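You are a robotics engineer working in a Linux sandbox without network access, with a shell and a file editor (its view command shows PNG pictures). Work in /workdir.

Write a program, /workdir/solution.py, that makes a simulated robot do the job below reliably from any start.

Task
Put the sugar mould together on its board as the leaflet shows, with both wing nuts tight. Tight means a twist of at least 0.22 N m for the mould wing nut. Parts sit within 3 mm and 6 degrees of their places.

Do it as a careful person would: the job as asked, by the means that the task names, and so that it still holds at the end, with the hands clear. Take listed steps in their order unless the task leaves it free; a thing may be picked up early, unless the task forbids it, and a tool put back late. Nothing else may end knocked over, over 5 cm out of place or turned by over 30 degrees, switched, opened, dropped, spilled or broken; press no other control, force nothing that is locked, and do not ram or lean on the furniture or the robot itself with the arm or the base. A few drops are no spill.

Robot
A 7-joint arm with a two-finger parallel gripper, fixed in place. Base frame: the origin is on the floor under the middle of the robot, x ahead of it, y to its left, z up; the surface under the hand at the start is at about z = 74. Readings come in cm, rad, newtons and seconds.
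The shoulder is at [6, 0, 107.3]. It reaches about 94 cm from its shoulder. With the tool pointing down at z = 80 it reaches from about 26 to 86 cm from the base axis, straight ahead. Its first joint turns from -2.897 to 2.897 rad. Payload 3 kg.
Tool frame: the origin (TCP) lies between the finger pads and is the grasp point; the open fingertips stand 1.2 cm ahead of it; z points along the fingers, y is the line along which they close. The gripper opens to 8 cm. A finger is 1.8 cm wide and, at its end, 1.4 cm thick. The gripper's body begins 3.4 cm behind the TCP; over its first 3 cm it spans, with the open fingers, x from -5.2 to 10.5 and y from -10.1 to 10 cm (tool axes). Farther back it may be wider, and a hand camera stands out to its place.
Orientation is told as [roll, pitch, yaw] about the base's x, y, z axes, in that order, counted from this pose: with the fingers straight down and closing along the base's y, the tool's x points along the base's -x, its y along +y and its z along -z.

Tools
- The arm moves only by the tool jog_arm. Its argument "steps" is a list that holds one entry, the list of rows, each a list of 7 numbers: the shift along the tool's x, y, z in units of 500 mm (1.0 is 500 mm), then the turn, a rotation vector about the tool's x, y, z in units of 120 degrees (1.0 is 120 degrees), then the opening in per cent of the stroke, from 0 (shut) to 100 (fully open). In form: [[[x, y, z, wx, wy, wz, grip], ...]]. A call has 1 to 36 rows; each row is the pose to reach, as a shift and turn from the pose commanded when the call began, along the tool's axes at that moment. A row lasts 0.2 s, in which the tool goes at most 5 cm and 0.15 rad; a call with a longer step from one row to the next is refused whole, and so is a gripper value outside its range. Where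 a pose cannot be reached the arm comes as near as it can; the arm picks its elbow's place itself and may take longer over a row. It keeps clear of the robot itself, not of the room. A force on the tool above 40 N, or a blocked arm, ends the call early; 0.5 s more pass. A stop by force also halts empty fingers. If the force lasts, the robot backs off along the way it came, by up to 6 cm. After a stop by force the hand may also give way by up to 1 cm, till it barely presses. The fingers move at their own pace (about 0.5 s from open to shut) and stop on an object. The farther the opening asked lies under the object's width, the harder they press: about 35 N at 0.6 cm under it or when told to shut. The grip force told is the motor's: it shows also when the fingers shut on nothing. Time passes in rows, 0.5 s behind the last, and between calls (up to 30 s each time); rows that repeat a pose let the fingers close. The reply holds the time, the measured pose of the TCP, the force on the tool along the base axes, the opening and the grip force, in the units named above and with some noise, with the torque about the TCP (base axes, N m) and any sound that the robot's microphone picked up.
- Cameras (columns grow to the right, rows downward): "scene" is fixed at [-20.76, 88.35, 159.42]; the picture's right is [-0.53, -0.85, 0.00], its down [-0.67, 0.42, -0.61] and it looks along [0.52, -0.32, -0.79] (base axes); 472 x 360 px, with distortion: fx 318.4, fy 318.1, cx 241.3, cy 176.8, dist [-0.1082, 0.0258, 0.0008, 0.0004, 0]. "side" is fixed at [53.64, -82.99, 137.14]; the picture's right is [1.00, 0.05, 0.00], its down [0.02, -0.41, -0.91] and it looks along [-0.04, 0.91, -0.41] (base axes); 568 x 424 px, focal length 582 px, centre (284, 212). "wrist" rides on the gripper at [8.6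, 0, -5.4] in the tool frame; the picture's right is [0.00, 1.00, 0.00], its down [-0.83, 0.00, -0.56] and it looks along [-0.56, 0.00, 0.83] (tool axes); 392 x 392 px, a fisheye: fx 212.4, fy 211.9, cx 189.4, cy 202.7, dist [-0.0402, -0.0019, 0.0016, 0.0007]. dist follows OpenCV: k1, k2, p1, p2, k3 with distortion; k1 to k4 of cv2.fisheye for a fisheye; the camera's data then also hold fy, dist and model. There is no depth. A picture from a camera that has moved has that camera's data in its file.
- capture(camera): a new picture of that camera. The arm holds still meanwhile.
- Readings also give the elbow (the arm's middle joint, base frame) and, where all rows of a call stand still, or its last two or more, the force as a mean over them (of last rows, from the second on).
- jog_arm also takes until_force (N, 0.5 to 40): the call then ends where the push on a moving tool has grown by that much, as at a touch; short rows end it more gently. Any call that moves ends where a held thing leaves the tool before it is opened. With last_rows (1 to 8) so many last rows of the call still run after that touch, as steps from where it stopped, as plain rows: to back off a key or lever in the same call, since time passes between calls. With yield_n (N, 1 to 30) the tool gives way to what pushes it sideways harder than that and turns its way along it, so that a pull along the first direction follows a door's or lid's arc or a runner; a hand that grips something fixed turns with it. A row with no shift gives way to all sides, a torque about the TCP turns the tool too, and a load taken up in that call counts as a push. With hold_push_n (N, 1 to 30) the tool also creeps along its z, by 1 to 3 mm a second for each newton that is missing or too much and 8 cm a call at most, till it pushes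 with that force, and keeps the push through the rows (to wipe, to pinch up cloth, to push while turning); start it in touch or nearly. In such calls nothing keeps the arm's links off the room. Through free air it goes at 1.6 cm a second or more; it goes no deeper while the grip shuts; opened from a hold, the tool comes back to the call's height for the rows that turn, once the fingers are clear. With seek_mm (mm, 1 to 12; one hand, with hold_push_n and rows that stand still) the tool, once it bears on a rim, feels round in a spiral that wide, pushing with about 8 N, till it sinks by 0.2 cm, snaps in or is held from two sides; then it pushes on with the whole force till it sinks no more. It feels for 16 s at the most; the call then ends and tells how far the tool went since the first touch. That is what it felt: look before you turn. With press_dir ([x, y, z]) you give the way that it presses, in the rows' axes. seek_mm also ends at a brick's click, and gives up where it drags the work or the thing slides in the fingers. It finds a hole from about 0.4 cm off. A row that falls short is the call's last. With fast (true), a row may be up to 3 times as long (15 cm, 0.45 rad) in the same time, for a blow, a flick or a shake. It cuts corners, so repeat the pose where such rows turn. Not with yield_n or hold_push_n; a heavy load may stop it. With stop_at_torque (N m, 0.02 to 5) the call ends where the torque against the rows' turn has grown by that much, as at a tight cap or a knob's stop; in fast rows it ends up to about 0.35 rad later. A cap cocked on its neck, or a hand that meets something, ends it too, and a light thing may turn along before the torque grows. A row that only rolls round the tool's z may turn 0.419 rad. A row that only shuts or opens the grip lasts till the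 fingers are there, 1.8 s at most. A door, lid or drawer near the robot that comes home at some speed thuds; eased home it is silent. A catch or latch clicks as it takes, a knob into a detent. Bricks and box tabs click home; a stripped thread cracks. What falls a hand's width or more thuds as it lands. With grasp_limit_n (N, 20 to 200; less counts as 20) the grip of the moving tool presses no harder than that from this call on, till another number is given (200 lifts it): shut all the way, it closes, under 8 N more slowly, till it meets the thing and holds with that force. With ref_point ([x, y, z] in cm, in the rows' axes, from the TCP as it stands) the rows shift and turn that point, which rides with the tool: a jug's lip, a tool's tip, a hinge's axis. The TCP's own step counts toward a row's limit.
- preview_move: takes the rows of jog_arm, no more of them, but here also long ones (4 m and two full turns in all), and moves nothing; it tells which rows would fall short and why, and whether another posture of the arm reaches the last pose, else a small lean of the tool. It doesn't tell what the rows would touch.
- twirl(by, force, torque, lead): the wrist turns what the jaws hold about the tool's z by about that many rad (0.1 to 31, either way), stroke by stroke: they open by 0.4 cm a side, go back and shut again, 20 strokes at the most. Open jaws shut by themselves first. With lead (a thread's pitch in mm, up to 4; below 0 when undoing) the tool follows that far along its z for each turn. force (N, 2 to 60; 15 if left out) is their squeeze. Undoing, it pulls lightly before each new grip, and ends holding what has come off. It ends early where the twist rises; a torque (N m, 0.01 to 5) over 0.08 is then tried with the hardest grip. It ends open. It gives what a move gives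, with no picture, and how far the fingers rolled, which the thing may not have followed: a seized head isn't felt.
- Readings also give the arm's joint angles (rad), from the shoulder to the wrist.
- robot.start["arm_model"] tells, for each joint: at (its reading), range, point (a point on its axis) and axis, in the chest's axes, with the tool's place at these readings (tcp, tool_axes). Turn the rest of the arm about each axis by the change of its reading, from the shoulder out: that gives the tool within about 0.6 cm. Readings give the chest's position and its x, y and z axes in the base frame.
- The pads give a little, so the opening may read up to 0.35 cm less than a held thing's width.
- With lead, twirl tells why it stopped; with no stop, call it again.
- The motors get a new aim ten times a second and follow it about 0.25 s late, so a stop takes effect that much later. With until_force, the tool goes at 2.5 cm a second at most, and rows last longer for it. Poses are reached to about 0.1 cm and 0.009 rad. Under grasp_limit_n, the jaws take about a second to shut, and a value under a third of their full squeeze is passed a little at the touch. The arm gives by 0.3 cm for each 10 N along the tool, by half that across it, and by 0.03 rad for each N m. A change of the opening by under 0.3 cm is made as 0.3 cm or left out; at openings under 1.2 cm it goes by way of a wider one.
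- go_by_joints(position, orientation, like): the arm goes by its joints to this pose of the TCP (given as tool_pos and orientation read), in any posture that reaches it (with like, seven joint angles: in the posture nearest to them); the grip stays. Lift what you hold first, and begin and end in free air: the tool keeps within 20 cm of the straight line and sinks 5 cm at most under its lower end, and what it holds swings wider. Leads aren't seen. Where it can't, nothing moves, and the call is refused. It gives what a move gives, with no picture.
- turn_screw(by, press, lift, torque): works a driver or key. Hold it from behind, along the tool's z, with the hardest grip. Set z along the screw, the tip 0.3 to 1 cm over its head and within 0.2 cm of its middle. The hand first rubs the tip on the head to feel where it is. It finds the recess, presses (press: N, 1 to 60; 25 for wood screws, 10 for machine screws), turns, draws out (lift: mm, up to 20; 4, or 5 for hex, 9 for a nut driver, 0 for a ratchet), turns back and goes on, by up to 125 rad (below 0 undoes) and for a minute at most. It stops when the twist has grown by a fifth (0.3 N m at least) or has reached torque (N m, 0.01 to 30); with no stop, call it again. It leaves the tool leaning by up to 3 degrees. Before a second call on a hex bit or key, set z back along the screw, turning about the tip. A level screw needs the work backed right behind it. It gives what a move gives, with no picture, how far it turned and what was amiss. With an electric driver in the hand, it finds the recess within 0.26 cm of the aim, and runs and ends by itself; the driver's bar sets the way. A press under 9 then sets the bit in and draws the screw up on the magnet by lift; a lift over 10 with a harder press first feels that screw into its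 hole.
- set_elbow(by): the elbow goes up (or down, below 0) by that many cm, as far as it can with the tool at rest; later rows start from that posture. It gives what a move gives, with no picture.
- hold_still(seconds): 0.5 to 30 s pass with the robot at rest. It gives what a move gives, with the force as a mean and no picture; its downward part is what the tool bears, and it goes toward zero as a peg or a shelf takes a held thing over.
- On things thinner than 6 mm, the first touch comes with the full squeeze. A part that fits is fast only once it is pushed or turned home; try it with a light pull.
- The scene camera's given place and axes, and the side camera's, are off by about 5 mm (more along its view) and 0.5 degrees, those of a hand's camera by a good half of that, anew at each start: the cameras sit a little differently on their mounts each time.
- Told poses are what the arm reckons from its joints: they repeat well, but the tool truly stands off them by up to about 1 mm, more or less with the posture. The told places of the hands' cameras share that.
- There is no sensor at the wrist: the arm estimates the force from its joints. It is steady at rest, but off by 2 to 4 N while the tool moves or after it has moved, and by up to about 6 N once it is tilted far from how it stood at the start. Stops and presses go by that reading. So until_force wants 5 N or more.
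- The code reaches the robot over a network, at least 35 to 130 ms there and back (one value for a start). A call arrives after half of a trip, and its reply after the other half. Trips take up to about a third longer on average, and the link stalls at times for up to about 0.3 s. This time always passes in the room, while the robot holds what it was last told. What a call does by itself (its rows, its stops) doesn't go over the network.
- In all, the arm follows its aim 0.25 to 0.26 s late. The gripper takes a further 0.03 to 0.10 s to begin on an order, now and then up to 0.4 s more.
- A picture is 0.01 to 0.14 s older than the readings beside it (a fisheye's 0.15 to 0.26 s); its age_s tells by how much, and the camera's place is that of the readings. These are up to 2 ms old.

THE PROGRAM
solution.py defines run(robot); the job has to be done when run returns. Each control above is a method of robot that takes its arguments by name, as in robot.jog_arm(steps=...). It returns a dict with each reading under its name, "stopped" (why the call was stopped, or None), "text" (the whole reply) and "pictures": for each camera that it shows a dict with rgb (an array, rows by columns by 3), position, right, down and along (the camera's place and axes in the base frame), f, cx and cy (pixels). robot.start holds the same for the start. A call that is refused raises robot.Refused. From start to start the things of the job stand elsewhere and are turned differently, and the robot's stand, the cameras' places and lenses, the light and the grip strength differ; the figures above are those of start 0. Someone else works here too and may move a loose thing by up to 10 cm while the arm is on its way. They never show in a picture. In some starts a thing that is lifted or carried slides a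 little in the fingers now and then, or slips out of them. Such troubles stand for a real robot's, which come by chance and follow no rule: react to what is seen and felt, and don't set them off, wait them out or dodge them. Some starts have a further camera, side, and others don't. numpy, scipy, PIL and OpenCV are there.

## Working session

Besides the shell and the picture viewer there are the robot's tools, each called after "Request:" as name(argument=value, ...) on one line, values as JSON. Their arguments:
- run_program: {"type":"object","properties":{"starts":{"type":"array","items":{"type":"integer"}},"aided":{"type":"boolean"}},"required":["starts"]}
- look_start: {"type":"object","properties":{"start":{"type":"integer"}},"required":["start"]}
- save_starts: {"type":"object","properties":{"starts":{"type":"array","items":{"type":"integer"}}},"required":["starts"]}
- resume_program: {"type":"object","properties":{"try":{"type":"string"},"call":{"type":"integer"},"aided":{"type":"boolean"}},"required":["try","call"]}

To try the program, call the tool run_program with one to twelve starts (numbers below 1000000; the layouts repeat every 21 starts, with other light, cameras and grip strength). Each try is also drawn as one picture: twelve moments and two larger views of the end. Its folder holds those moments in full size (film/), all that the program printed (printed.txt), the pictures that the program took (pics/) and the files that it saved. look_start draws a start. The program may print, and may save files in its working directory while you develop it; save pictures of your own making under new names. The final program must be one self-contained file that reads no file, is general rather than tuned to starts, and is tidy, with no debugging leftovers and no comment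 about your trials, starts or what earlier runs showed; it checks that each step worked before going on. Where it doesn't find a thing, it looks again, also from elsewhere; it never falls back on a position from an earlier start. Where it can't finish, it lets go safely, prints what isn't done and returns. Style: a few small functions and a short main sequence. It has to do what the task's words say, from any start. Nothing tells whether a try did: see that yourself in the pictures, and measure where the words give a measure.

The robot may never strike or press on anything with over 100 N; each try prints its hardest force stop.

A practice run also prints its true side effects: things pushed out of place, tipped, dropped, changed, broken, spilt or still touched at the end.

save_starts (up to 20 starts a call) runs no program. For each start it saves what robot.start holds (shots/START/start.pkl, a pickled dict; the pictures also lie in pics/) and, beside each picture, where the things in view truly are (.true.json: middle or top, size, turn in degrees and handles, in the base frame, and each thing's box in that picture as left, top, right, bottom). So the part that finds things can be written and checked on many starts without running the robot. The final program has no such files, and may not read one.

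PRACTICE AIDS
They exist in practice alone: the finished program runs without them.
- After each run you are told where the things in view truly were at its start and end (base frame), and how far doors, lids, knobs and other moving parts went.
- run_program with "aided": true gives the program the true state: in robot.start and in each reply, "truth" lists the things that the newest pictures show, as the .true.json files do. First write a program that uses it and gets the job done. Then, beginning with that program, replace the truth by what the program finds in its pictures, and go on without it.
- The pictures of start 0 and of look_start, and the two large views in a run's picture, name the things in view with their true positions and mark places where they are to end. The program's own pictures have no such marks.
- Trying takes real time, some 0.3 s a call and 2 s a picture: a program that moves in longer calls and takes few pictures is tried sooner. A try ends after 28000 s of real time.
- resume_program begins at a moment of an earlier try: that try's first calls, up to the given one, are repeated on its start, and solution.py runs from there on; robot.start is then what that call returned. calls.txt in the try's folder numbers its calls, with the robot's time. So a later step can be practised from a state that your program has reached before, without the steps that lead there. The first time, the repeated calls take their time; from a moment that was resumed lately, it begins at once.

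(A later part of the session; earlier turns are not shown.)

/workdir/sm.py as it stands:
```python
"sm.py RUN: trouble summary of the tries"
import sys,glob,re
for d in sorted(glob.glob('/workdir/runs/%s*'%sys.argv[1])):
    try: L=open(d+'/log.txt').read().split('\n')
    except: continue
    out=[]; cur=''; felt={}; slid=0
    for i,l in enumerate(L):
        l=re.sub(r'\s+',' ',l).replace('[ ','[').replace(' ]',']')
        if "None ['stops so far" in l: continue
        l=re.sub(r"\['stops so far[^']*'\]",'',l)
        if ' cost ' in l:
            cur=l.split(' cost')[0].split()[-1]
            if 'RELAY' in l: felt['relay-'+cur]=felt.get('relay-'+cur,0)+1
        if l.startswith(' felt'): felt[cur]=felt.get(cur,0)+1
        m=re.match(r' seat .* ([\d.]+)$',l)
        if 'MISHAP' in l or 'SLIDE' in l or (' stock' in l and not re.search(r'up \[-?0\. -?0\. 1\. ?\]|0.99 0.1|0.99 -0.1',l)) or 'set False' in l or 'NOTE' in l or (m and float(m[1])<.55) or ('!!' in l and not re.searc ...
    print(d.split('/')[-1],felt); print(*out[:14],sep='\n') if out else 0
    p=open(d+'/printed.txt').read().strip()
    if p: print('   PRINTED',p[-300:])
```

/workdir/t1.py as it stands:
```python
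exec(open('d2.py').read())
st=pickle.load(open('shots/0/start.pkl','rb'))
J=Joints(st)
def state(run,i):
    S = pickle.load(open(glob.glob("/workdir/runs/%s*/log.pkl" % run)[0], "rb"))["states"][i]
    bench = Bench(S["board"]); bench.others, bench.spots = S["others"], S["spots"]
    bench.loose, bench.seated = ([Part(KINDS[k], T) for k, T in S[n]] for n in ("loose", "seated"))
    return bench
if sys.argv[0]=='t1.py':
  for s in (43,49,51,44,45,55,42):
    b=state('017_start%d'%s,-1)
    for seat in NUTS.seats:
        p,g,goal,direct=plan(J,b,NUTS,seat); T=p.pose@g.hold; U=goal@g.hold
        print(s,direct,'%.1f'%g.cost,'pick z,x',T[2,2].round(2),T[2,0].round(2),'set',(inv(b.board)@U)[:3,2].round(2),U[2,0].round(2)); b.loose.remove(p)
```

Request:
run_program(starts=[63,65,67,68,72,74,29,6,10,12])

```text
start 63: the program ran to its end; ended at 1532 s after 923 calls; force stops 0; side effects: none; picture: runs/034_start63/film.png
truly, at the start (base frame, cm): side rail middle [20.7, 67.2, 75.6], turned 42.0 degrees; end block middle [69.8, 49.8, 75.4], turned 30.0 degrees; long comb middle [5.1, 80.8, 75.4], turned -140.0 degrees; red clamp bar middle [21.5, 60.5, 75.0], turned -46.0 degrees; side rail middle [18.0, 71.8, 75.6], turned 45.0 degrees; end block middle [71.8, 7.6, 75.4], turned -29.0 degrees; long comb middle [15.4, 76.3, 75.8], turned 43.0 degrees; red clamp bar middle [29.0, 40.5, 75.0], turned 44.0 degrees; cross slat middle [53.5, 26.0, 75.8], turned -45.0 degrees; cross slat middle [56.4, 23.1, 75.8], turned -45.0 degrees; cross slat middle [59.2, 20.3, 75.8], turned -45.0 degrees; cross slat middle [62.0, 17.5, 75.8], turned -45.0 degrees; cross slat middle [64.8, 14.6, 75.8], turned -45.0 degrees; yellow locking peg middle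 [52.4, 31.5, 74.7], turned -159.0 degrees; yellow locking peg middle [62.5, 43.0, 74.7], turned 118.0 degrees; yellow locking peg middle [81.5, 34.1, 74.7], turned 105.0 degrees
truly, at the end (base frame, cm): side rail middle [47.6, 57.4, 77.6], turned 135.0 degrees; end block middle [51.5, 42.3, 77.8], turned 135.0 degrees; long comb middle [40.3, 50.1, 77.8], turned 135.0 degrees; red clamp bar middle [32.6, 61.2, 79.4], turned -45.0 degrees; side rail middle [36.4, 46.2, 77.6], turned -45.0 degrees; end block middle [32.4, 61.2, 77.8], turned -45.0 degrees; long comb middle [43.7, 53.3, 77.8], turned 135.0 degrees; red clamp bar middle [51.4, 42.5, 79.4], turned -44.0 degrees; cross slat middle [47.9, 45.8, 77.8], turned -45.0 degrees; cross slat middle [45.0, 48.8, 77.8], turned -45.0 degrees; cross slat middle [42.0, 51.7, 77.8], turned -45.0 degrees; cross slat middle [39.0, 54.7, 77.8], turned -45.0 degrees; cross slat middle [36.0, 57.6, 77.8], turned -45.0 degrees; yellow locking peg middle [52.0, 53.0, 77.9], turned 78.0 degrees; yellow locking peg middle [43.1, 61.9, 77.9], turned -165.0 degrees; yellow locking peg middle [32.0, 50.6, 77.9], turned 120.0 degrees

start 65: the program ran to its end; ended at 2160 s after 1210 calls; force stops 1, the hardest at 40 N; side effects: none; picture: runs/034_start65/film.png
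truly, at the start (base frame, cm): side rail middle [56.9, 33.8, 75.6], turned -3.0 degrees; end block middle [53.8, -8.6, 75.4], turned -91.0 degrees; long comb middle [48.6, 52.1, 75.8], turned 3.0 degrees; red clamp bar middle [35.7, 25.3, 75.0], turned -12.0 degrees; side rail middle [47.2, 41.6, 75.6], turned -6.0 degrees; end block middle [63.5, -16.8, 75.4], turned -89.0 degrees; long comb middle [46.6, 64.1, 75.4], turned -2.0 degrees; red clamp bar middle [37.6, -0.4, 75.0], turned -1.0 degrees; cross slat middle [41.3, -14.8, 75.8], turned -85.0 degrees; cross slat middle [30.7, -8.2, 75.4], turned -176.0 degrees; cross slat middle [42.0, -22.8, 75.8], turned -85.0 degrees; cross slat middle [42.3, -26.8, 75.8], turned -85.0 degrees; cross slat middle [82.5, -31.7, 75.4], turned -159.0 degrees; yellow locking peg middle [68.2, -0.7, 74.7], turned -174.0 degrees; yellow locking peg middle [42.0, -42.8, 74.7], turned 80.0 degrees; yellow locking peg middle [33.2, -34.8, 74.7], turned 14.0 degrees
truly, at the end (base frame, cm): side rail middle [59.4, 11.9, 77.6], turned 90.0 degrees; end block middle [51.5, -1.6, 77.8], turned 90.0 degrees; long comb middle [53.8, 11.8, 77.8], turned 90.0 degrees; red clamp bar middle [51.5, 25.3, 79.4], turned -90.0 degrees; side rail middle [43.6, 11.8, 77.6], turned -90.0 degrees; end block middle [51.5, 25.3, 77.8], turned -90.0 degrees; long comb middle [49.1, 11.9, 77.8], turned -90.0 degrees; red clamp bar middle [51.6, -1.6, 79.4], turned 91.0 degrees; cross slat middle [51.5, 11.8, 77.8], turned 90.0 degrees; cross slat middle [51.5, 3.4, 77.8], turned -90.0 degrees; cross slat middle [51.5, 20.2, 77.8], turned 90.0 degrees; cross slat middle [51.4, 16.0, 77.8], turned -90.0 degrees; cross slat middle [51.5, 7.6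, 77.8], turned 90.0 degrees; yellow locking peg middle [43.7, 5.6, 77.9], turned -136.0 degrees; yellow locking peg middle [59.4, 5.6, 77.9], turned -128.0 degrees; yellow locking peg middle [59.4, 18.2, 77.9], turned -127.0 degrees

start 67: the program ran to its end; ended at 1389 s after 832 calls; force stops 0; side effects: none; picture: runs/034_start67/film.png
truly, at the start (base frame, cm): side rail middle [15.4, 66.8, 75.6], turned 45.0 degrees; end block middle [52.4, 38.3, 75.4], turned -42.0 degrees; long comb middle [3.4, 77.8, 75.8], turned 52.0 degrees; red clamp bar middle [11.6, 43.3, 75.0], turned 41.0 degrees; side rail middle [12.2, 70.4, 75.6], turned 42.0 degrees; end block middle [80.0, 23.2, 75.4], turned -32.0 degrees; long comb middle [-5.6, 81.5, 75.4], turned -153.0 degrees; red clamp bar middle [28.7, 27.3, 75.0], turned 47.0 degrees; cross slat middle [42.8, 20.8, 75.8], turned -50.0 degrees; cross slat middle [59.5, 31.1, 75.4], turned -40.0 degrees; cross slat middle [47.9, 14.6, 75.8], turned -50.0 degrees; cross slat middle [50.4, 11.6, 75.8], turned -50.0 degrees; cross slat middle [62.1, 2.9, 75.4], turned 87.0 degrees; yellow locking peg middle [51.1, 30.0, 74.7], turned -63.0 degrees; yellow locking peg middle [48.4, 57.4, 74.7], turned 137.0 degrees; yellow locking peg middle [40.9, 26.9, 74.7], turned -128.0 degrees
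truly, at the end (base frame, cm): side rail middle [25.9, 42.8, 77.6], turned -45.0 degrees; end block middle [41.0, 38.9, 77.8], turned 135.0 degrees; long comb middle [29.8, 46.8, 77.8], turned -45.0 degrees; red clamp bar middle [22.0, 57.9, 79.4], turned -45.0 degrees; side rail middle [37.1, 54.0, 77.6], turned 135.0 degrees; end block middle [22.0, 57.9, 77.8], turned -45.0 degrees; long comb middle [33.3, 50.0, 77.8], turned -45.0 degrees; red clamp bar middle [41.1, 38.9, 79.4], turned 135.0 degrees; cross slat middle [37.5, 42.4, 77.8], turned -45.0 degrees; cross slat middle [25.6, 54.3, 77.8], turned 135.0 degrees; cross slat middle [34.5, 45.4, 77.8], turned -45.0 degrees; cross slat middle [31.5, 48.4, 77.8], turned 135.0 degrees; cross slat middle [28.6, 51.3, 77.8], turned -45.0 degrees; yellow locking peg middle [32.6, 58.4, 77.9], turned 134.0 degrees; yellow locking peg middle [21.5, 47.2, 77.9], turned -178.0 degrees; yellow locking peg middle [41.5, 49.5, 77.9], turned 75.0 degrees

start 68: the program ran to its end; ended at 3174 s after 1881 calls; force stops 0; side effects: none; picture: runs/034_start68/film.png
truly, at the start (base frame, cm): side rail middle [11.8, 57.2, 75.6], turned 44.0 degrees; end block middle [72.0, 26.9, 75.4], turned 133.0 degrees; long comb middle [2.3, 77.2, 75.4], turned 51.0 degrees; red clamp bar middle [12.2, 38.6, 75.0], turned 36.0 degrees; side rail middle [6.5, 59.4, 75.6], turned 46.0 degrees; end block middle [63.1, 32.4, 75.4], turned -137.0 degrees; long comb middle [9.4, 69.7, 75.8], turned 43.0 degrees; red clamp bar middle [25.8, 20.2, 75.0], turned 49.0 degrees; cross slat middle [73.8, 12.4, 75.4], turned -16.0 degrees; cross slat middle [66.1, 0.2, 75.4], turned -130.0 degrees; cross slat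 middle [47.4, 9.6, 75.8], turned -53.0 degrees; cross slat middle [49.9, 6.5, 75.8], turned -53.0 degrees; cross slat middle [52.3, 3.3, 75.8], turned -53.0 degrees; yellow locking peg middle [57.3, 41.2, 74.7], turned 156.0 degrees; yellow locking peg middle [70.2, 34.1, 74.7], turned 85.0 degrees; yellow locking peg middle [81.5, 27.6, 74.7], turned -37.0 degrees
truly, at the end (base frame, cm): side rail middle [26.0, 35.7, 77.6], turned -45.0 degrees; end block middle [22.0, 50.8, 77.8], turned -45.0 degrees; long comb middle [30.0, 39.5, 77.8], turned -45.0 degrees; red clamp bar middle [22.1, 50.7, 79.4], turned 135.0 degrees; side rail middle [37.1, 46.9, 77.6], turned 135.0 degrees; end block middle [41.1, 31.8, 77.8], turned 135.0 degrees; long comb middle [33.3, 42.9, 77.8], turned -45.0 degrees; red clamp bar middle [41.0, 31.8, 79.4], turned 135.0 degrees; cross slat middle [28.6, 44.2, 77.8], turned -45.0 degrees; cross slat middle [25.6, 47.2, 77.8], turned -45.0 degrees; cross slat middle [37.6, 35.4, 77.8], turned -45.0 degrees; cross slat middle [34.6, 38.3, 77.8], turned -45.0 degrees; cross slat middle [31.6, 41.3, 77.8], turned -45.0 degrees; yellow locking peg middle [41.6, 42.5, 77.9], turned -75.0 degrees; yellow locking peg middle [21.5, 40.2, 77.9], turned 1.0 degrees; yellow locking peg middle [32.7, 51.4, 77.9], turned -90.0 degrees

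start 72: the program ran to its end; ended at 1743 s after 1084 calls; force stops 0; side effects: none; picture: runs/034_start72/film.png
truly, at the start (base frame, cm): side rail middle [16.1, 54.7, 75.6], turned 41.0 degrees; end block middle [56.4, 27.3, 75.4], turned -58.0 degrees; long comb middle [4.0, 63.4, 75.8], turned 44.0 degrees; red clamp bar middle [15.7, 32.9, 75.0], turned 40.0 degrees; side rail middle [12.2, 58.7, 75.6], turned 43.0 degrees; end block middle [71.0, 28.6, 75.4], turned 135.0 degrees; long comb middle [5.3, 75.7, 75.4], turned 30.0 degrees; red clamp bar middle [32.6, 19.0, 75.0], turned 45.0 degrees; cross slat middle [47.9, -4.6, 75.4], turned -131.0 degrees; cross slat middle [81.8, 8.9, 75.4], turned -144.0 degrees; cross slat middle [51.9, 8.1, 75.8], turned -46.0 degrees; cross slat middle [54.7, 5.2, 75.8], turned -46.0 degrees; cross slat middle [58.1, -7.6, 75.4], turned -129.0 degrees; yellow locking peg middle [71.9, 1.2, 74.7], turned 22.0 degrees; yellow locking peg middle [70.4, 40.7, 74.7], turned -52.0 degrees; yellow locking peg middle [65.3, -2.6, 74.7], turned -108.0 degrees
truly, at the end (base frame, cm): side rail middle [29.4, 32.2, 77.6], turned -45.0 degrees; end block middle [44.6, 28.4, 77.8], turned 135.0 degrees; long comb middle [33.4, 36.1, 77.8], turned -45.0 degrees; red clamp bar middle [25.5, 47.4, 79.4], turned -45.0 degrees; side rail middle [40.7, 43.4, 77.6], turned 135.0 degrees; end block middle [25.5, 47.3, 77.8], turned -45.0 degrees; long comb middle [36.8, 39.4, 77.8], turned -44.0 degrees; red clamp bar middle [44.5, 28.4, 79.4], turned -45.0 degrees; cross slat middle [41.1, 31.9, 77.8], turned -45.0 degrees; cross slat middle [32.1, 40.8, 77.8], turned 135.0 degrees; cross slat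 middle [38.1, 34.9, 77.8], turned -45.0 degrees; cross slat middle [35.1, 37.8, 77.8], turned -45.0 degrees; cross slat middle [29.1, 43.7, 77.8], turned -45.0 degrees; yellow locking peg middle [36.2, 47.8, 77.9], turned -125.0 degrees; yellow locking peg middle [33.9, 27.8, 77.9], turned 150.0 degrees; yellow locking peg middle [45.1, 38.9, 77.9], turned 104.0 degrees
NOT DONE no way was found to take the wing nut

start 74: the program ran to its end; ended at 1637 s after 974 calls; force stops 1, the hardest at 40 N; side effects: none; picture: runs/034_start74/film.png
truly, at the start (base frame, cm): side rail middle [10.3, 56.3, 75.6], turned -132.0 degrees; end block middle [53.8, 46.8, 75.4], turned -53.0 degrees; long comb middle [-3.9, 67.4, 75.8], turned 63.0 degrees; red clamp bar middle [11.3, 35.6, 75.0], turned 49.0 degrees; side rail middle [6.9, 60.8, 75.6], turned 42.0 degrees; end block middle [55.0, 28.4, 75.4], turned -26.0 degrees; long comb middle [-0.3, 65.5, 75.8], turned 63.0 degrees; red clamp bar middle [29.5, 21.5, 75.0], turned 49.0 degrees; cross slat middle [33.5, 9.1, 75.4], turned 48.0 degrees; cross slat middle [58.0, 3.2, 75.4], turned 137.0 degrees; cross slat middle [48.6, 9.7, 75.8], turned -45.0 degrees; cross slat middle [64.5, 38.6, 75.4], turned 85.0 degrees; cross slat middle [61.2, -5.0, 75.4], turned 116.0 degrees; yellow locking peg middle [79.5, 30.2, 74.7], turned -88.0 degrees; yellow locking peg middle [74.7, 7.7, 74.7], turned -48.0 degrees; yellow locking peg middle [80.4, 14.4, 74.7], turned 86.0 degrees
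truly, at the end (base frame, cm): side rail middle [26.0, 35.7, 77.6], turned -45.0 degrees; end block middle [41.0, 31.8, 77.8], turned 135.0 degrees; long comb middle [33.1, 43.0, 77.8], turned -45.0 degrees; red clamp bar middle [22.1, 50.7, 79.4], turned 135.0 degrees; side rail middle [37.1, 46.9, 77.6], turned 135.0 degrees; end block middle [22.0, 50.7, 77.8], turned -45.0 degrees; long comb middle [29.9, 39.5, 77.8], turned -45.0 degrees; red clamp bar middle [40.9, 31.9, 79.4], turned -45.0 degrees; cross slat middle [34.4, 38.3, 77.8], turned 135.0 degrees; cross slat middle [37.4, 35.3, 77.8], turned -45.0 degrees; cross slat middle [31.5, 41.3, 77.8], turned 135.0 degrees; cross slat middle [28.5, 44.2, 77.8], turned -45.0 degrees; cross slat middle [25.5, 47.2, 77.8], turned -45.0 degrees; yellow locking peg middle [32.7, 51.3, 77.9], turned -122.0 degrees; yellow locking peg middle [41.6, 42.5, 77.9], turned 63.0 degrees; yellow locking peg middle [21.5, 40.1, 77.9], turned 119.0 degrees

start 29: the program ran to its end; ended at 1599 s after 999 calls; force stops 0; side effects: none; picture: runs/034_start29/film.png
truly, at the start (base frame, cm): side rail middle [7.9, 61.6, 75.6], turned 44.0 degrees; end block middle [49.7, 30.9, 75.4], turned 87.0 degrees; long comb middle [-2.8, 70.2, 75.8], turned 48.0 degrees; red clamp bar middle [7.0, 40.8, 75.0], turned 48.0 degrees; side rail middle [4.4, 64.6, 75.6], turned 45.0 degrees; end block middle [68.7, 30.0, 75.4], turned 154.0 degrees; long comb middle [0.0, 81.9, 75.4], turned 52.0 degrees; red clamp bar middle [24.9, 24.4, 75.0], turned 39.0 degrees; cross slat middle [39.4, 18.9, 75.8], turned -45.0 degrees; cross slat middle [42.2, 16.1, 75.8], turned -45.0 degrees; cross slat middle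 [39.3, 4.1, 75.4], turned 45.0 degrees; cross slat middle [62.2, 0.2, 75.4], turned -22.0 degrees; cross slat middle [50.7, 7.6, 75.8], turned -45.0 degrees; yellow locking peg middle [58.8, 8.2, 74.7], turned -140.0 degrees; yellow locking peg middle [50.8, 48.6, 74.7], turned 109.0 degrees; yellow locking peg middle [70.5, 17.5, 74.7], turned 90.0 degrees
truly, at the end (base frame, cm): side rail middle [22.3, 39.3, 77.6], turned -45.0 degrees; end block middle [37.5, 35.5, 77.8], turned 135.0 degrees; long comb middle [-2.8, 70.2, 75.8], turned 48.0 degrees; red clamp bar middle [7.0, 40.8, 75.0], turned 48.0 degrees; side rail middle [33.6, 50.5, 77.6], turned 135.0 degrees; end block middle [18.5, 54.5, 77.8], turned -45.0 degrees; long comb middle [0.0, 81.9, 75.4], turned 52.0 degrees; red clamp bar middle [24.9, 24.4, 75.0], turned 39.0 degrees; cross slat middle [27.8, 44.9, 77.8], turned -45.0 degrees; cross slat middle [25.0, 47.8, 77.8], turned -45.0 degrees; cross slat middle [30.8, 41.9, 77.8], turned 135.0 degrees; cross slat middle [60.5, -4.6, 81.3], turned -102.0 degrees; cross slat middle [21.9, 50.8, 77.8], turned -45.0 degrees; yellow locking peg middle [17.9, 43.7, 77.9], turned -105.0 degrees; yellow locking peg middle [26.7, 34.8, 77.9], turned -120.0 degrees; yellow locking peg middle [38.0, 46.1, 77.9], turned -104.0 degrees
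NOT DONE the arm was stopped on its way

start 6: the program ran to its end; ended at 1325 s after 785 calls; force stops 0; side effects: none; picture: runs/034_start6/film.png
truly, at the start (base frame, cm): side rail middle [6.6, 60.8, 75.6], turned 45.0 degrees; end block middle [48.4, 34.6, 75.4], turned -29.0 degrees; long comb middle [5.3, 81.8, 75.8], turned 32.0 degrees; red clamp bar middle [7.0, 41.3, 75.0], turned 44.0 degrees; side rail middle [4.7, 64.6, 75.6], turned 45.0 degrees; end block middle [68.4, 43.3, 75.4], turned 47.0 degrees; long comb middle [-10.4, 80.7, 75.4], turned 29.0 degrees; red clamp bar middle [26.4, 24.7, 75.0], turned -147.0 degrees; cross slat middle [39.4, 18.9, 75.8], turned -45.0 degrees; cross slat middle [42.2, 16.1, 75.8], turned -45.0 degrees; cross slat middle [65.7, 32.2, 75.4], turned -125.0 degrees; cross slat middle [43.1, 1.1, 75.4], turned 42.0 degrees; cross slat middle [50.7, 7.6, 75.8], turned -45.0 degrees; yellow locking peg middle [61.1, 29.7, 74.7], turned 65.0 degrees; yellow locking peg middle [73.0, 21.2, 74.7], turned 44.0 degrees; yellow locking peg middle [69.3, 15.1, 74.7], turned -26.0 degrees
truly, at the end (base frame, cm): side rail middle [22.2, 39.3, 77.6], turned -45.0 degrees; end block middle [37.3, 35.4, 77.8], turned 135.0 degrees; long comb middle [26.2, 43.1, 77.8], turned 135.0 degrees; red clamp bar middle [18.4, 54.4, 79.4], turned -45.0 degrees; side rail middle [33.4, 50.5, 77.6], turned 135.0 degrees; end block middle [18.4, 54.4, 77.8], turned -45.0 degrees; long comb middle [29.6, 46.5, 77.8], turned 135.0 degrees; red clamp bar middle [37.4, 35.3, 79.4], turned -45.0 degrees; cross slat middle [33.8, 38.9, 77.8], turned -45.0 degrees; cross slat middle [27.9, 44.8, 77.8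], turned -45.0 degrees; cross slat middle [21.9, 50.8, 77.8], turned -45.0 degrees; cross slat middle [30.8, 41.9, 77.8], turned -45.0 degrees; cross slat middle [24.9, 47.8, 77.8], turned -45.0 degrees; yellow locking peg middle [17.8, 43.8, 77.9], turned -46.0 degrees; yellow locking peg middle [37.9, 46.0, 77.9], turned -88.0 degrees; yellow locking peg middle [29.0, 54.9, 77.9], turned -120.0 degrees

start 10: the program ran to its end; ended at 1138 s after 715 calls; force stops 0; side effects: none; picture: runs/034_start10/film.png
truly, at the start (base frame, cm): side rail middle [65.2, 31.7, 75.6], turned -1.0 degrees; end block middle [81.9, -14.4, 75.4], turned -100.0 degrees; long comb middle [64.0, 47.2, 75.8], turned -1.0 degrees; red clamp bar middle [50.9, 17.9, 75.0], turned 1.0 degrees; side rail middle [61.6, 36.1, 75.6], turned 1.0 degrees; end block middle [82.4, -41.9, 75.4], turned -142.0 degrees; long comb middle [61.5, 54.7, 75.4], turned 175.0 degrees; red clamp bar middle [50.0, -4.5, 75.0], turned 0.0 degrees; cross slat middle [56.2, -19.5, 75.8], turned -90.0 degrees; cross slat middle [56.2, -23.5, 75.8], turned -90.0 degrees; cross slat middle [63.2, -46.0, 75.4], turned 63.0 degrees; cross slat middle [56.2, -31.5, 75.8], turned -90.0 degrees; cross slat middle [91.6, -22.8, 75.4], turned -96.0 degrees; yellow locking peg middle [45.6, -17.7, 74.7], turned -133.0 degrees; yellow locking peg middle [54.5, -12.5, 74.7], turned 27.0 degrees; yellow locking peg middle [45.7, -32.9, 74.7], turned 175.0 degrees
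truly, at the end (base frame, cm): side rail middle [58.3, 6.8, 77.6], turned -89.0 degrees; end block middle [66.0, 20.3, 77.8], turned -89.0 degrees; long comb middle [68.6, 7.0, 77.8], turned -89.0 degrees; red clamp bar middle [66.1, 20.4, 79.4], turned -89.0 degrees; side rail middle [74.2, 7.1, 77.6], turned 91.0 degrees; end block middle [66.4, -6.4, 77.8], turned 91.0 degrees; long comb middle [63.8, 6.9, 77.8], turned 91.0 degrees; red clamp bar middle [66.4, -6.6, 79.4], turned 91.0 degrees; cross slat middle [66.3, 2.8, 77.8], turned -89.0 degrees; cross slat middle [66.1, 11.1, 77.8], turned -89.0 degrees; cross slat middle [66.1, 15.4, 77.8], turned 91.0 degrees; cross slat middle [66.2, 6.9, 77.8], turned -89.0 degrees; cross slat middle [66.3, -1.4, 77.8], turned 91.0 degrees; yellow locking peg middle [58.2, 13.1, 77.9], turned 76.0 degrees; yellow locking peg middle [74.1, 13.4, 77.9], turned 137.0 degrees; yellow locking peg middle [58.4, 0.5, 77.9], turned 106.0 degrees
NOT DONE the arm was stopped on its way

start 12: the program ran to its end; ended at 1490 s after 840 calls; force stops 0; side effects: none; picture: runs/034_start12/film.png
truly, at the start (base frame, cm): side rail middle [22.1, 63.6, 75.6], turned 43.0 degrees; end block middle [42.7, 61.4, 75.4], turned 63.0 degrees; long comb middle [-3.7, 73.7, 75.4], turned -136.0 degrees; red clamp bar middle [17.2, 42.4, 75.0], turned 45.0 degrees; side rail middle [13.7, 63.3, 75.6], turned 43.0 degrees; end block middle [75.8, 11.5, 75.4], turned -64.0 degrees; long comb middle [13.3, 74.5, 75.8], turned 35.0 degrees; red clamp bar middle [31.3, 26.0, 75.0], turned 49.0 degrees; cross slat middle [46.5, 18.9, 75.8], turned -45.0 degrees; cross slat middle [57.0, 34.2, 75.4], turned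 -57.0 degrees; cross slat middle [52.1, 13.2, 75.8], turned -45.0 degrees; cross slat middle [54.9, 10.4, 75.8], turned -45.0 degrees; cross slat middle [64.2, -3.6, 75.4], turned -70.0 degrees; yellow locking peg middle [44.2, 10.1, 74.7], turned -35.0 degrees; yellow locking peg middle [46.0, 25.9, 74.7], turned 62.0 degrees; yellow locking peg middle [79.8, 42.6, 74.7], turned 81.0 degrees
truly, at the end (base frame, cm): side rail middle [29.4, 39.3, 77.6], turned -45.0 degrees; end block middle [44.5, 35.4, 77.8], turned 135.0 degrees; long comb middle [33.3, 43.1, 77.8], turned 135.0 degrees; red clamp bar middle [25.4, 54.5, 79.4], turned -45.0 degrees; side rail middle [40.6, 50.5, 77.6], turned 135.0 degrees; end block middle [25.6, 54.4, 77.8], turned -45.0 degrees; long comb middle [36.8, 46.6, 77.8], turned -45.0 degrees; red clamp bar middle [44.5, 35.3, 79.4], turned 135.0 degrees; cross slat middle [38.0, 41.9, 77.8], turned -45.0 degrees; cross slat middle [40.9, 39.0, 77.8], turned -45.0 degrees; cross slat middle [35.0, 44.9, 77.8], turned -45.0 degrees; cross slat middle [32.1, 47.9, 77.8], turned -45.0 degrees; cross slat middle [29.1, 50.9, 77.8], turned -45.0 degrees; yellow locking peg middle [36.1, 55.0, 77.9], turned -119.0 degrees; yellow locking peg middle [24.9, 43.8, 77.9], turned -70.0 degrees; yellow locking peg middle [45.0, 46.0, 77.9], turned -121.0 degrees
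```

```bash
cd /workdir; python sm.py 034 | cut -c1-190 | head -90
```

```text
034_start10 {'relay-peg': 1, 'slat': 1, 'nut': 1}
   325 nut: wing nut cost 0.0 t 1074.0 SLIDE w 0 0 [0.02 1.89 0.7] [-0.01 -1. 0.] call 690
   332 nut: MISHAP the arm was stopped on its way 1128.0 [83.28 5.58 91.45] 7.99 call 704
   PRINTED NOT DONE the arm was stopped on its way
034_start12 {'peg': 2, 'relay-peg': 3, 'comb': 1, 'relay-nut': 1}
034_start29 {'relay-peg': 1, 'relay-slat': 4}
   141 slat: MISHAP the cross slat did not come up 520.7 [62.3 0.34 82.19] 0.0 call 354
   142 slat:  stock cross slat [54.37 -8.03 0.42] up [-0. 1. 0.]
   206 slat: MISHAP the arm was stopped on its way 786.2 [61.11 34.39 94.89] 2.3 call 516
   208 slat:  stock cross slat [27.21 9.51 0.38] up [-0. 1. 0.]
   216 slat: MISHAP the arm was stopped on its way 917.0 [64.78 -4.94 100.21] 2.3 call 597
   218 slat:  stock cross slat [52.59 -5.62 0.43] up [0. 1. -0.]
   226 slat: MISHAP the cross slat is no longer where it was 1057.3 [51.61 38.4 82.26] 2.32 call 681
   227 slat:  stock cross slat [23.18 23.21 0.48] up [-0. 1. 0.]
   235 slat: MISHAP the arm was stopped on its way 1188.2 [64.79 -4.91 100.29] 2.32 call 759
   237 slat:  stock cross slat [58.07 -12.04 7.44] up [1. -0. -0.]
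   240 slat: MISHAP the arm was stopped on its way 1290.1 [65.92 -3.86 94.98] 2.32 call 817
   242 slat:  stock cross slat [58.06 -12.04 7.46] up [1. 0. -0.]
   245 slat: MISHAP the arm was stopped on its way 1394.1 [65.98 -3.73 94.71] 2.3 call 875
   247 slat:  stock cross slat [58.06 -12.02 7.5] up [1. 0. -0.]
   PRINTED NOT DONE the arm was stopped on its way
034_start6 {'rail': 1, 'block': 1}
034_start63 {'relay-peg': 2, 'comb': 1, 'nut': 1, 'relay-nut': 1}
   72 peg: locking peg cost 2.2 t 349.9 SLIDE w 0 0 [0.24 2.35 1.18] [0.52 -0.85 -0.09] call 235
034_start65 {'relay-peg': 1, 'slat': 1, 'comb': 4, 'nut': 2, 'relay-nut': 1}
   70 peg:  seat [0.06 0.06 0.01 -0.91 0.22 0.] 0.51
   81 peg: locking peg cost 0.0 t 319.9 SLIDE w 0 0 [-0.02 2. 1.14] [-0. -0.99 -0.11] call 212
   84 peg:  !! t=362.6 stopped in row 4: the force on the tool passed its limit at 40 N (the [] [-1.1, 1.0, -0.8] 0.0
   88 peg: locking peg cost 0.0 t 423.8 SLIDE w 0 0 [-0.01 2. 1.24] [0. -0.99 -0.11] call 272
   93 peg: locking peg cost 0.0 t 535.8 SLIDE w 0 0 [-0.02 2. 1.14] [-0. -0.99 -0.11] call 332
   407 nut: MISHAP the wing nut is no longer where it was 1615.7 [55.52 23.71 86.8] 5.62 call 911
   408 nut:  stock wing nut [-13.02 4.13 7.25] up [-0.23 0.96 -0.19]
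   413 nut: MISHAP the wing nut is no longer where it was 1712.5 [55.19 23.44 86.83] 5.6 call 970
   414 nut:  stock wing nut [-13.07 4.13 7.22] up [-0.17 0.94 -0.28]
   419 nut: MISHAP the wing nut is no longer where it was 1810.0 [55.29 23.65 86.84] 5.6 call 1029
   420 nut:  stock wing nut [-13.08 4.14 7.19] up [-0.16 0.91 -0.39]
   450 nut:  !! t=1953.5 stopped in row 8: the arm was blocked (hand on something outside); the ['the wrist leant on something, up to 42 N', 'hardest press of base, trunk or arm so f
   452 nut:  !! t=1954.7 stopped in row 2: the arm was blocked (hand on something outside); the ['the wrist leant on something, up to 61 N', 'hardest press of base, trunk or arm so f
034_start67 {'relay-peg': 2, 'slat': 2}
   19 rail: MISHAP the side rail is no longer where it was 136.4 [16.75 68.24 82.61] 3.69 call 101
034_start68 {'rail': 1, 'relay-peg': 3, 'comb': 3, 'nut': 1, 'relay-nut': 1}
   189 slat: MISHAP the cross slat did not come up 664.3 [47.32 9.68 81.18] 0.0 call 426
   224 comb: MISHAP the long comb would not go in 828.6 [31.24 38.08 82.74] 0.78 call 522
   292 nut: MISHAP the wing nut is no longer where it was 1112.8 [47.31 47.11 81.32] 5.55 call 714
   293 nut:  stock wing nut [1.85 16.22 0.83] up [0.24 0.97 -0.01]
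   294 nut:  stock wing nut [29.75 6.92 0.84] up [0.01 1. 0.04]
   387 nut: wing nut cost 0.0 t 1474.1 SLIDE w 0 0 [0.71 1.76 0.77] [-0.24 -0.97 0.01] call 896
   393 nut:  stock wing nut [3.02 17.53 0.84] up [0.2 0.98 0.01]
   394 nut: wing nut cost 0.0 t 1583.1 SLIDE w 0 0 [0.41 1.85 0.7] [-0.2 -0.98 -0.01] call 958
   400 nut:  stock wing nut [0.96 18.37 0.81] up [-0.21 0.98 -0.]
   401 nut: wing nut cost 0.0 t 1691.2 SLIDE w 0 0 [-0.42 1.85 0.7] [0.21 -0.98 0.] call 1021
   407 nut:  stock wing nut [3.27 18.69 0.84] up [0.22 0.98 0.02]
   408 nut: wing nut cost 0.0 t 1787.4 SLIDE w 0 0 [0.48 1.83 0.73] [-0.22 -0.98 -0.02] call 1081
   414 nut:  stock wing nut [1.08 18.49 0.81] up [-0.21 0.98 -0.]
   415 nut: wing nut cost 0.0 t 1889.3 SLIDE w 0 0 [-0.42 1.84 0.7] [0.21 -0.98 0.] call 1141
034_start72 {'relay-peg': 2, 'slat': 1, 'comb': 1, 'nut': 1, 'relay-nut': 1}
   342 nut: MISHAP the wing nut is no longer where it was 1130.2 [87.57 20.9 81.31] 4.21 call 698
   343 nut:  stock wing nut [56.16 31.42 0.81] up [0.15 0.99 -0.02]
   344 nut: MISHAP no way was found to take the wing nut 1189.4 [5.21 63.22 97.77] 8.0 call 753
   387 nut:  stock wing nut [56.27 31.37 0.8] up [0.28 0.96 0.]
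   388 nut: MISHAP no way was found to take the wing nut 1276.4 [-4.65 73.14 97.76] 8.0 call 808
   431 nut:  stock wing nut [56.23 31.32 0.8] up [0.28 0.96 0.]
   432 nut: MISHAP no way was found to take the wing nut 1366.2 [0.28 68.17 97.76] 8.0 call 863
   433 nut:  stock wing nut [56.26 31.33 0.79] up [0.3 0.95 -0.]
   434 nut: MISHAP no way was found to take the wing nut 1454.9 [5.29 63.16 97.73] 8.0 call 918
   477 nut:  stock wing nut [56.28 31.39 0.8] up [0.29 0.96 0.]
   478 nut: MISHAP no way was found to take the wing nut 1540.0 [-4.55 73.1 97.77] 8.0 call 973
   521 nut:  stock wing nut [56.19 31.35 0.8] up [0.05 1. -0.01]
   522 nut: MISHAP no way was found to take the wing nut 1629.1 [0.35 68.12 97.71] 8.0 call 1028
   523 nut:  stock wing nut [56.18 31.39 0.81] up [0.08 1. -0.02]
   PRINTED NOT DONE no way was found to take the wing nut
034_start74 {'relay-peg': 1, 'block': 1, 'slat': 4, 'comb': 1, 'nut': 2, 'relay-nut': 1}
   59 peg:  seat [-0. -0.01 0.01 0.23 -0.07 -0.] 0.54
   76 peg: locking peg cost 1.2 t 316.9 SLIDE w 0 0 [0.6 2.24 1.17] [0.3 -0.95 -0.1] call 230
   79 peg:  !! t=362.4 stopped in row 7: the force on the tool passed its limit at 40 N (the [] [2.7, -2.9, -0.8] 0.0
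   248 comb: MISHAP the long comb did not come up 888.4 [-2.96 69.3 82.38] 0.0 call 575
```

```bash
cd /workdir; sed -n 318,340p runs/034_start10/log.txt | cut -c1-330; echo; sed -n 78,100p runs/034_start65/log.txt | cut -c1-330; echo ...; sed -n 398,460p runs/034_start65/log.txt | cut -c1-400; cat show.py t5.py
```

```text
    nut 0.03 0.46
    !! t=1065.1 stopped in row 28: the torque grew by the amount asked; the commanded  [] [3.0, 0.1, -0.7] 2.21
    tight 0.20 [-0.07, 0.0, -0.02] 2.25 1.02
    tight 18.30 [-0.14, 0.07, 0.53] 2.31 1.06
    #133 locate_mould MOULD 0.64 [ 0.05 -0.24  0.04] [-2 -2  9]
    #133 inspect NUT 0.51 [ 0. -0. -0.] [ 0  0 26]
    nut -0.00 0.51
wing nut cost 0.0 t 1074.0 SLIDE w 0 0 [0.02 1.89 0.7 ] [-0.01 -1.    0.  ] call 690
    #134 approach NUT 0.64 [ 0.01 -0.01  0.05] [-11 -10  -3]
    #134 approach NUT 0.30 [-0.18 -0.09  0.14] [-12 -63  23]
    #134 approach NUT 0.38 [ 0.26 -0.06  0.06] [ 45  69 -24]
    !! t=1115.2 stopped in row 9: the force on the tool changed by as much as was aske [] [3.1, -0.4, 1.0] 0.0
    slid [0.9, 3.5, 6.2] [ 0.97 -2.76  0.18] [ 0.94 -2.89  0.01]
    !! t=1128.0 None ['out of reach, approached as far as the arm can: row 3 (row 3: the arm is stretched; short by 1.8 cm and 0.017 rad)'] [1.4, 1.7, 0.5] 7.99
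MISHAP the arm was stopped on its way 1128.0 [83.28  5.58 91.45] 7.99 call 704
    !! t=1130.5 None ['out of reach, approached as far as the arm can: row 2 (row 2: the arm is stretched; short by 0.7 cm and 0.0 rad)'] [2.7, 1.0, -0.1] 7.99
    !! t=1137.6 None ['out of reach, approached as far as the arm can: row 2 (row 2: the arm is stretched; short by 0.3 cm and 0.0 rad)'] [2.3, 1.1, 1.1] 7.99

    #43 locate_mould MOULD 0.69 [ 0.07  0.03 -0.03] [0 0 0]
    #43 inspect PEG 0.70 [-0.01 -0.1   0.  ] [1 0 0]
    seat [-0.01 -0.1   0.    0.53  0.03  0.  ] 0.70
locking peg cost 0.0 t 319.9 SLIDE w 0 0 [-0.02  2.    1.14] [-0.   -0.99 -0.11] call 212
    #44 approach PEG 0.70 [ 0.02 -0.01  0.1 ] [-1 -1  0]
    !! t=361.2 stopped in row 10: the force on the tool changed by as much as was ask [] [-0.9, -0.2, -0.5] 0.0
    !! t=362.6 stopped in row 4: the force on the tool passed its limit at 40 N (the  [] [-1.1, 1.0, -0.8] 0.0
    slid [-1.1, 1.0, -0.8] [-0.17 -0.52 -0.08] [ -5.17 -10.92  -0.  ]
    #57 pin_down COMB 0.26 [-0.01  0.47  0.01] [  0   0 -23]
    stock locking peg [13.93 16.61  0.72] up [-0.    0.99  0.11]
locking peg cost 0.0 t 423.8 SLIDE w 0 0 [-0.01  2.    1.24] [ 0.   -0.99 -0.11] call 272
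    #58 approach PEG 0.66 [-0.02 -0.01  0.11] [-1 -4  0]
    !! t=467.0 stopped in row 10: the force on the tool changed by as much as was ask [] [0.6, -0.4, 0.2] 0.0
    slid [0.8, 0.4, -0.8] [-3.94 -8.2  -0.34] [-3.88 -8.24 -0.  ]
    stock locking peg [18.14 16.58  0.75] up [0.   0.99 0.11]
locking peg cost 0.0 t 535.8 SLIDE w 0 0 [-0.02  2.    1.14] [-0.   -0.99 -0.11] call 332
    #72 approach PEG 0.64 [-0.03 -0.01  0.08] [-2  0  0]
    !! t=577.9 stopped in row 9: the force on the tool changed by as much as was aske [] [-1.4, 0.1, 0.2] 0.0
    slid [-2.2, 2.1, 5.2] [-2.77 -1.14 -0.06] [-2.78 -1.31 -0.  ]
    #85 pin_down COMB 0.21 [ 0.05  0.41 -0.  ] [  0   0 -31]
    stock locking peg [19.71 15.03  0.74] up [0.   0.99 0.11]
locking peg cost 2.8 t 640.2 RELAY w 0.9 2.3 [ 0.15  1.02 -1.28] [-0.15 -0.97 -0.18] call 392
    #86 approach PEG 0.72 [ 0.    0.   -0.08] [-1 -8 -1]
...
    #183 check_hold NUT 0.52 [-0.05  0.02 -0.08] [ 15  17 -10]
    #183 check_hold NUT 0.37 [ 0.02 -0.05  0.06] [55 12  4]
    #183 check_hold NUT 0.62 [-0.02 -0.06  0.01] [18 25  3]
    #183 check_hold NUT 0.48 [ 0. -0. -0.] [0 0 0]
    !! t=1602.0 stopped in row 7: the force on the tool changed by as much as was aske [] [1.5, 0.2, 1.1] 1.43
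wing nut cost 0.8 t 1606.0 direct w 4.1 5.6 [0.05 0.33 1.43] [ 0.11 -0.9  -0.42] call 906
    #184 approach NUT 0.33 [ 0.3   0.11 -0.06] [ 23 -45  27]
    #184 approach NUT 0.26 [0.05 0.02 0.08] [-22  20 -16]
    #184 approach NUT 0.24 [-0.16 -0.   -0.17] [ -3  44 -23]
MISHAP the wing nut is no longer where it was 1615.7 [55.52 23.71 86.8 ] 5.62 call 911
    stock wing nut [-13.02   4.13   7.25] up [-0.23  0.96 -0.19]
wing nut cost 1.4 t 1677.7 direct w 4.1 5.6 [0.06 0.24 1.42] [ 0.04 -0.99 -0.14] call 966
    #199 approach NUT 0.38 [-0.11  0.04  0.19] [10 54  9]
    #199 approach NUT 0.30 [-0.18 -0.13 -0.01] [-45  52  11]
    #199 approach NUT 0.46 [0.27 0.03 0.13] [  20 -128   17]
MISHAP the wing nut is no longer where it was 1712.5 [55.19 23.44 86.83] 5.6 call 970
    stock wing nut [-13.07   4.13   7.22] up [-0.17  0.94 -0.28]
wing nut cost 1.4 t 1773.5 direct w 4.1 5.6 [0.08 0.25 1.33] [ 0.04 -0.99 -0.14] call 1025
    #214 approach NUT 0.44 [-0.01  0.08  0.16] [30 -7 -2]
    #214 approach NUT 0.32 [-0.19 -0.12 -0.13] [ 0 44  0]
    #214 approach NUT 0.33 [0.25 0.04 0.19] [   4 -131   26]
MISHAP the wing nut is no longer where it was 1810.0 [55.29 23.65 86.84] 5.6 call 1029
    stock wing nut [-13.08   4.14   7.19] up [-0.16  0.91 -0.39]
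wing nut cost 1.7 t 1875.1 direct w 4.1 5.6 [0.08 0.2  1.32] [-0. -1.  0.] call 1084
    #229 approach NUT 0.47 [-0.04  0.07  0.12] [21 -9  7]
    #229 approach NUT 0.32 [-0.14 -0.13 -0.15] [ 3 25 32]
    #229 approach NUT 0.47 [0.25 0.03 0.14] [  -3 -111    3]
    #230 take NUT 0.32 [-0.    0.11 -0.04] [88 -1  5]
    #231 check_hold NUT 0.50 [ 0.03  0.06 -0.03] [50  5 30]
    #231 check_hold NUT 0.54 [ 0.01  0.14 -0.06] [-8 11 29]
    #231 check_hold NUT 0.45 [-0.03 -0.04  0.  ] [-13 -18  10]
    #231 check_hold NUT 0.34 [ 0.    0.13 -0.02] [ -1 -17   7]
    #231 check_hold NUT 0.38 [-0.04 -0.12  0.05] [-22  35  21]
    #231 check_hold NUT 0.55 [-0.08 -0.09  0.04] [172  -4  20]
    #231 check_hold NUT 0.39 [ 0.02  0.02 -0.  ] [0 0 1]
    #231 locate_mould MOULD 0.61 [ 0.06  0.   -0.05] [1 2 0]
    #232 check_hold NUT 0.53 [-0.02  0.03 -0.01] [39 16 10]
    #232 check_hold NUT 0.54 [-0.    0.1  -0.08] [ 9 28  7]
    #232 check_hold NUT 0.39 [-0.02 -0.05 -0.02] [-32   4  -9]
    #232 check_hold NUT 0.42 [-0.02  0.05 -0.03] [-67  -8   7]
    #232 check_hold NUT 0.40 [ 0.02 -0.09  0.07] [-10  12   7]
    #232 check_hold NUT 0.31 [-0.01 -0.17  0.04] [35  4 -4]
    #232 check_hold NUT 0.49 [ 0.04  0.11 -0.02] [27  8 20]
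    #232 check_hold NUT 0.35 [ 0.13  0.1  -0.07] [-34  26   5]
    #232 check_hold NUT 0.24 [-0.04 -0.13  0.04] [ 13 -17   0]
    #232 check_hold NUT 0.40 [-0.03 -0.11  0.01] [18  6 12]
    #232 check_hold NUT 0.28 [ 0.05  0.03 -0.03] [-39  17   8]
    #232 check_hold NUT 0.46 [ 0.  0. -0.] [0 0 0]
    #232 locate_mould MOULD 0.61 [ 0.06  0.   -0.06] [1 2 0]
    #233 check_hold NUT 0.60 [-0.07  0.01 -0.03] [16 33 -5]
    #233 check_hold NUT 0.55 [-0.    0.01 -0.  ] [0 0 0]
    #233 locate_mould MOULD 0.61 [ 0.07  0.03 -0.07] [1 1 0]
    !! t=1953.5 stopped in row 8: the arm was blocked (hand on something outside); the ['the wrist leant on something, up to 42 N', 'hardest press of base, trunk or arm so far: 42 N'] [1.0, 3.1, -4.7] 3.95
    down 0.15 [ 0.06  0.02  0.15 -0.15  6.04 -1.47]
    !! t=1954.7 stopped in row 2: the arm was blocked (hand on something outside); the ['the wrist leant on something, up to 61 N', 'hardest press of base, trunk or arm so far: 60 N'] [-0.4, -0.1, -3.0] 3.95
    #234 check_hold NUT 0.60 [-0.05  0.03  0.01] [ 1 13 -6]
    #234 check_hold NUT 0.54 [-0.01  0.01 -0.  ] [0 0 0]
    felt 0.12 [ 0.02  0.05  0.12  1.01 24.04 -7.24]
    !! t=1956.6 None ['the wrist leant on something, up to 30 N', 'hardest press of base, trunk or arm so far: 60 N'] [3.6, -1.0, -4.0] 5.95
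    !! t=1959.0 None ['the wrist leant on something, up to 39 N', 'hardest press of base, trunk or arm so far: 60 N'] [1.8, -0.1, -4.5] 5.95
    !! t=1961.1 None ['hardest press of base, trunk or arm so far: 60 N'] [2.2, 2.1, -3.9] 5.36
    !! t=1964.1 None ['hardest press of base, trunk or arm so far: 60 N'] [2.0, -1.2, -1.7] 5.36
    !! t=1967.0 None ['hardest press of base, trunk or arm so far: 60 N'] [1.2, 0.3, -3.3] 5.36
"show.py run i j k ... [w=cm] : logged pictures with the fits drawn on"
exec(open('d2.py').read())
run=sys.argv[1]; P=load(run); L=pickle.load(open(glob.glob(f'runs/{run}*/log.pkl')[0],'rb')); opt=dict(a.split('=') for a in sys.argv[2:] if '=' in a); ims=[]
S=dict(BOARD=BOARD,RAIL=RAIL,BLOCK=BLOCK,SLAT=SLAT,COMB=COMB,BAR=BAR,PEG=PEG,NUT=NUT)
I=[int(a) for a in sys.argv[2:] if '=' not in a]; z=float(opt.get('z',1.3))
for i in I:
    v=views([P[i]],P[i]['mount'])[0]; F=[f for f in L['fits'] if f['pic']==i and f['name'] in S] if opt.get('fit','1')=='1' else []
    if 'w' in opt:
        c=F[0]['T'][:3,3] if F and 'tcp' not in opt else apply(v.tool,(0,0,float(opt.get('tcp',2))))
        ims.append(crop(v,c,float(opt['w']),int(300*z),items=[(S[f['name']],f['T']) for f in F]))
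    else:
        im=cv2.resize(gam(P[i]['rgb'][:330]),None,fx=z,fy=z,interpolation=cv2.INTER_CUBIC)
        for f in F:
            sh=S[f['name']]
            for x,y in (v.project(apply(f['T'],sh.points[outline(v,sh,f['T'])]))+.5)*z-.5: cv2.circle(im,(int(x*16),int(y*16)),12,(0,255,255),-1,cv2.LINE_AA,4)
        ims.append(im)
sheet(ims,int(opt.get('c',3)),labels=I)
exec(open('t1.py').read())
def plot(b,marks=(),out=None,k=5):
    im=np.full((70*k,140*k,3),40,np.uint8); Bi=inv(b.board)
    def dots(P,c):
        for x,y,z in apply(Bi,P): 
            u,v=int((x+70)*k),int((42-y)*k)
            if 0<=u<140*k and 0<=v<70*k: im[v:v+2,u:u+2]=c
    dots(b.spots,(0,80,0)); dots(b.obstacles(),(170,170,170))
    for p in b.loose: dots(p.cloud,(255,255,0) if p.kind.round else (255,120,60))
    for r in (30,80): dots(np.array([(6+r*np.cos(a),r*np.sin(a),74) for a in np.arange(0,6.3,.02)]),(80,80,255))
    for P in marks: dots(P,(0,255,255))
    return im
def where(b,p): return '%s uv %s r %.0f yaw-rel %.0f'%(p.kind.name,apply(inv(b.board),p.pose[:3,3]).round(1),norm(p.pose[:2,3]-SHOULDER[:2]),np.degrees(wrap(np.arctan2(*(-p.pose[1::-1,2] if p.kind.turns>2 else p.pose[1::-1,0]))-bearing(p.pose[:3,3]))))
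if sys.argv[0]=='t5.py':
  ims=[]
  for r in sys.argv[1:]:
    r,i=r.split(':'); b=state(r,int(i)); ims.append(plot(b)); print(r,*[where(b,p) for p in b.loose if p.kind.round],sep='\n  ')
  sheet(ims,2,labels=sys.argv[1:])
```

```bash
cd /workdir; python show.py 034_start65 184 199 229 230 231 233 w=8 z=1.2; ls runs/034_start65/film | head -20; grep -h "leant" runs/03*/log.txt | cut -c1-200 | head
```

```text
00_0s.png
01_47s.png
02_105s.png
03_190s.png
04_292s.png
05_505s.png
06_746s.png
07_922s.png
08_1138s.png
09_1484s.png
10_1838s.png
11_2160s.png
    !! t=196.3 stopped in row 2: it sank and bears again, or is held from two sides;  ['the tool went since the first touch: [0.32, -0.09, -3.8]', 'the wrist leant on something, up to 11 N'] [1.8, 2.4
    !! t=1953.5 stopped in row 8: the arm was blocked (hand on something outside); the ['the wrist leant on something, up to 42 N', 'hardest press of base, trunk or arm so far: 42 N'] [1.0, 3.1, -4.7]
    !! t=1954.7 stopped in row 2: the arm was blocked (hand on something outside); the ['the wrist leant on something, up to 61 N', 'hardest press of base, trunk or arm so far: 60 N'] [-0.4, -0.1, -3.
    !! t=1956.6 None ['the wrist leant on something, up to 30 N', 'hardest press of base, trunk or arm so far: 60 N'] [3.6, -1.0, -4.0] 5.95
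    !! t=1959.0 None ['the wrist leant on something, up to 39 N', 'hardest press of base, trunk or arm so far: 60 N'] [1.8, -0.1, -4.5] 5.95
```

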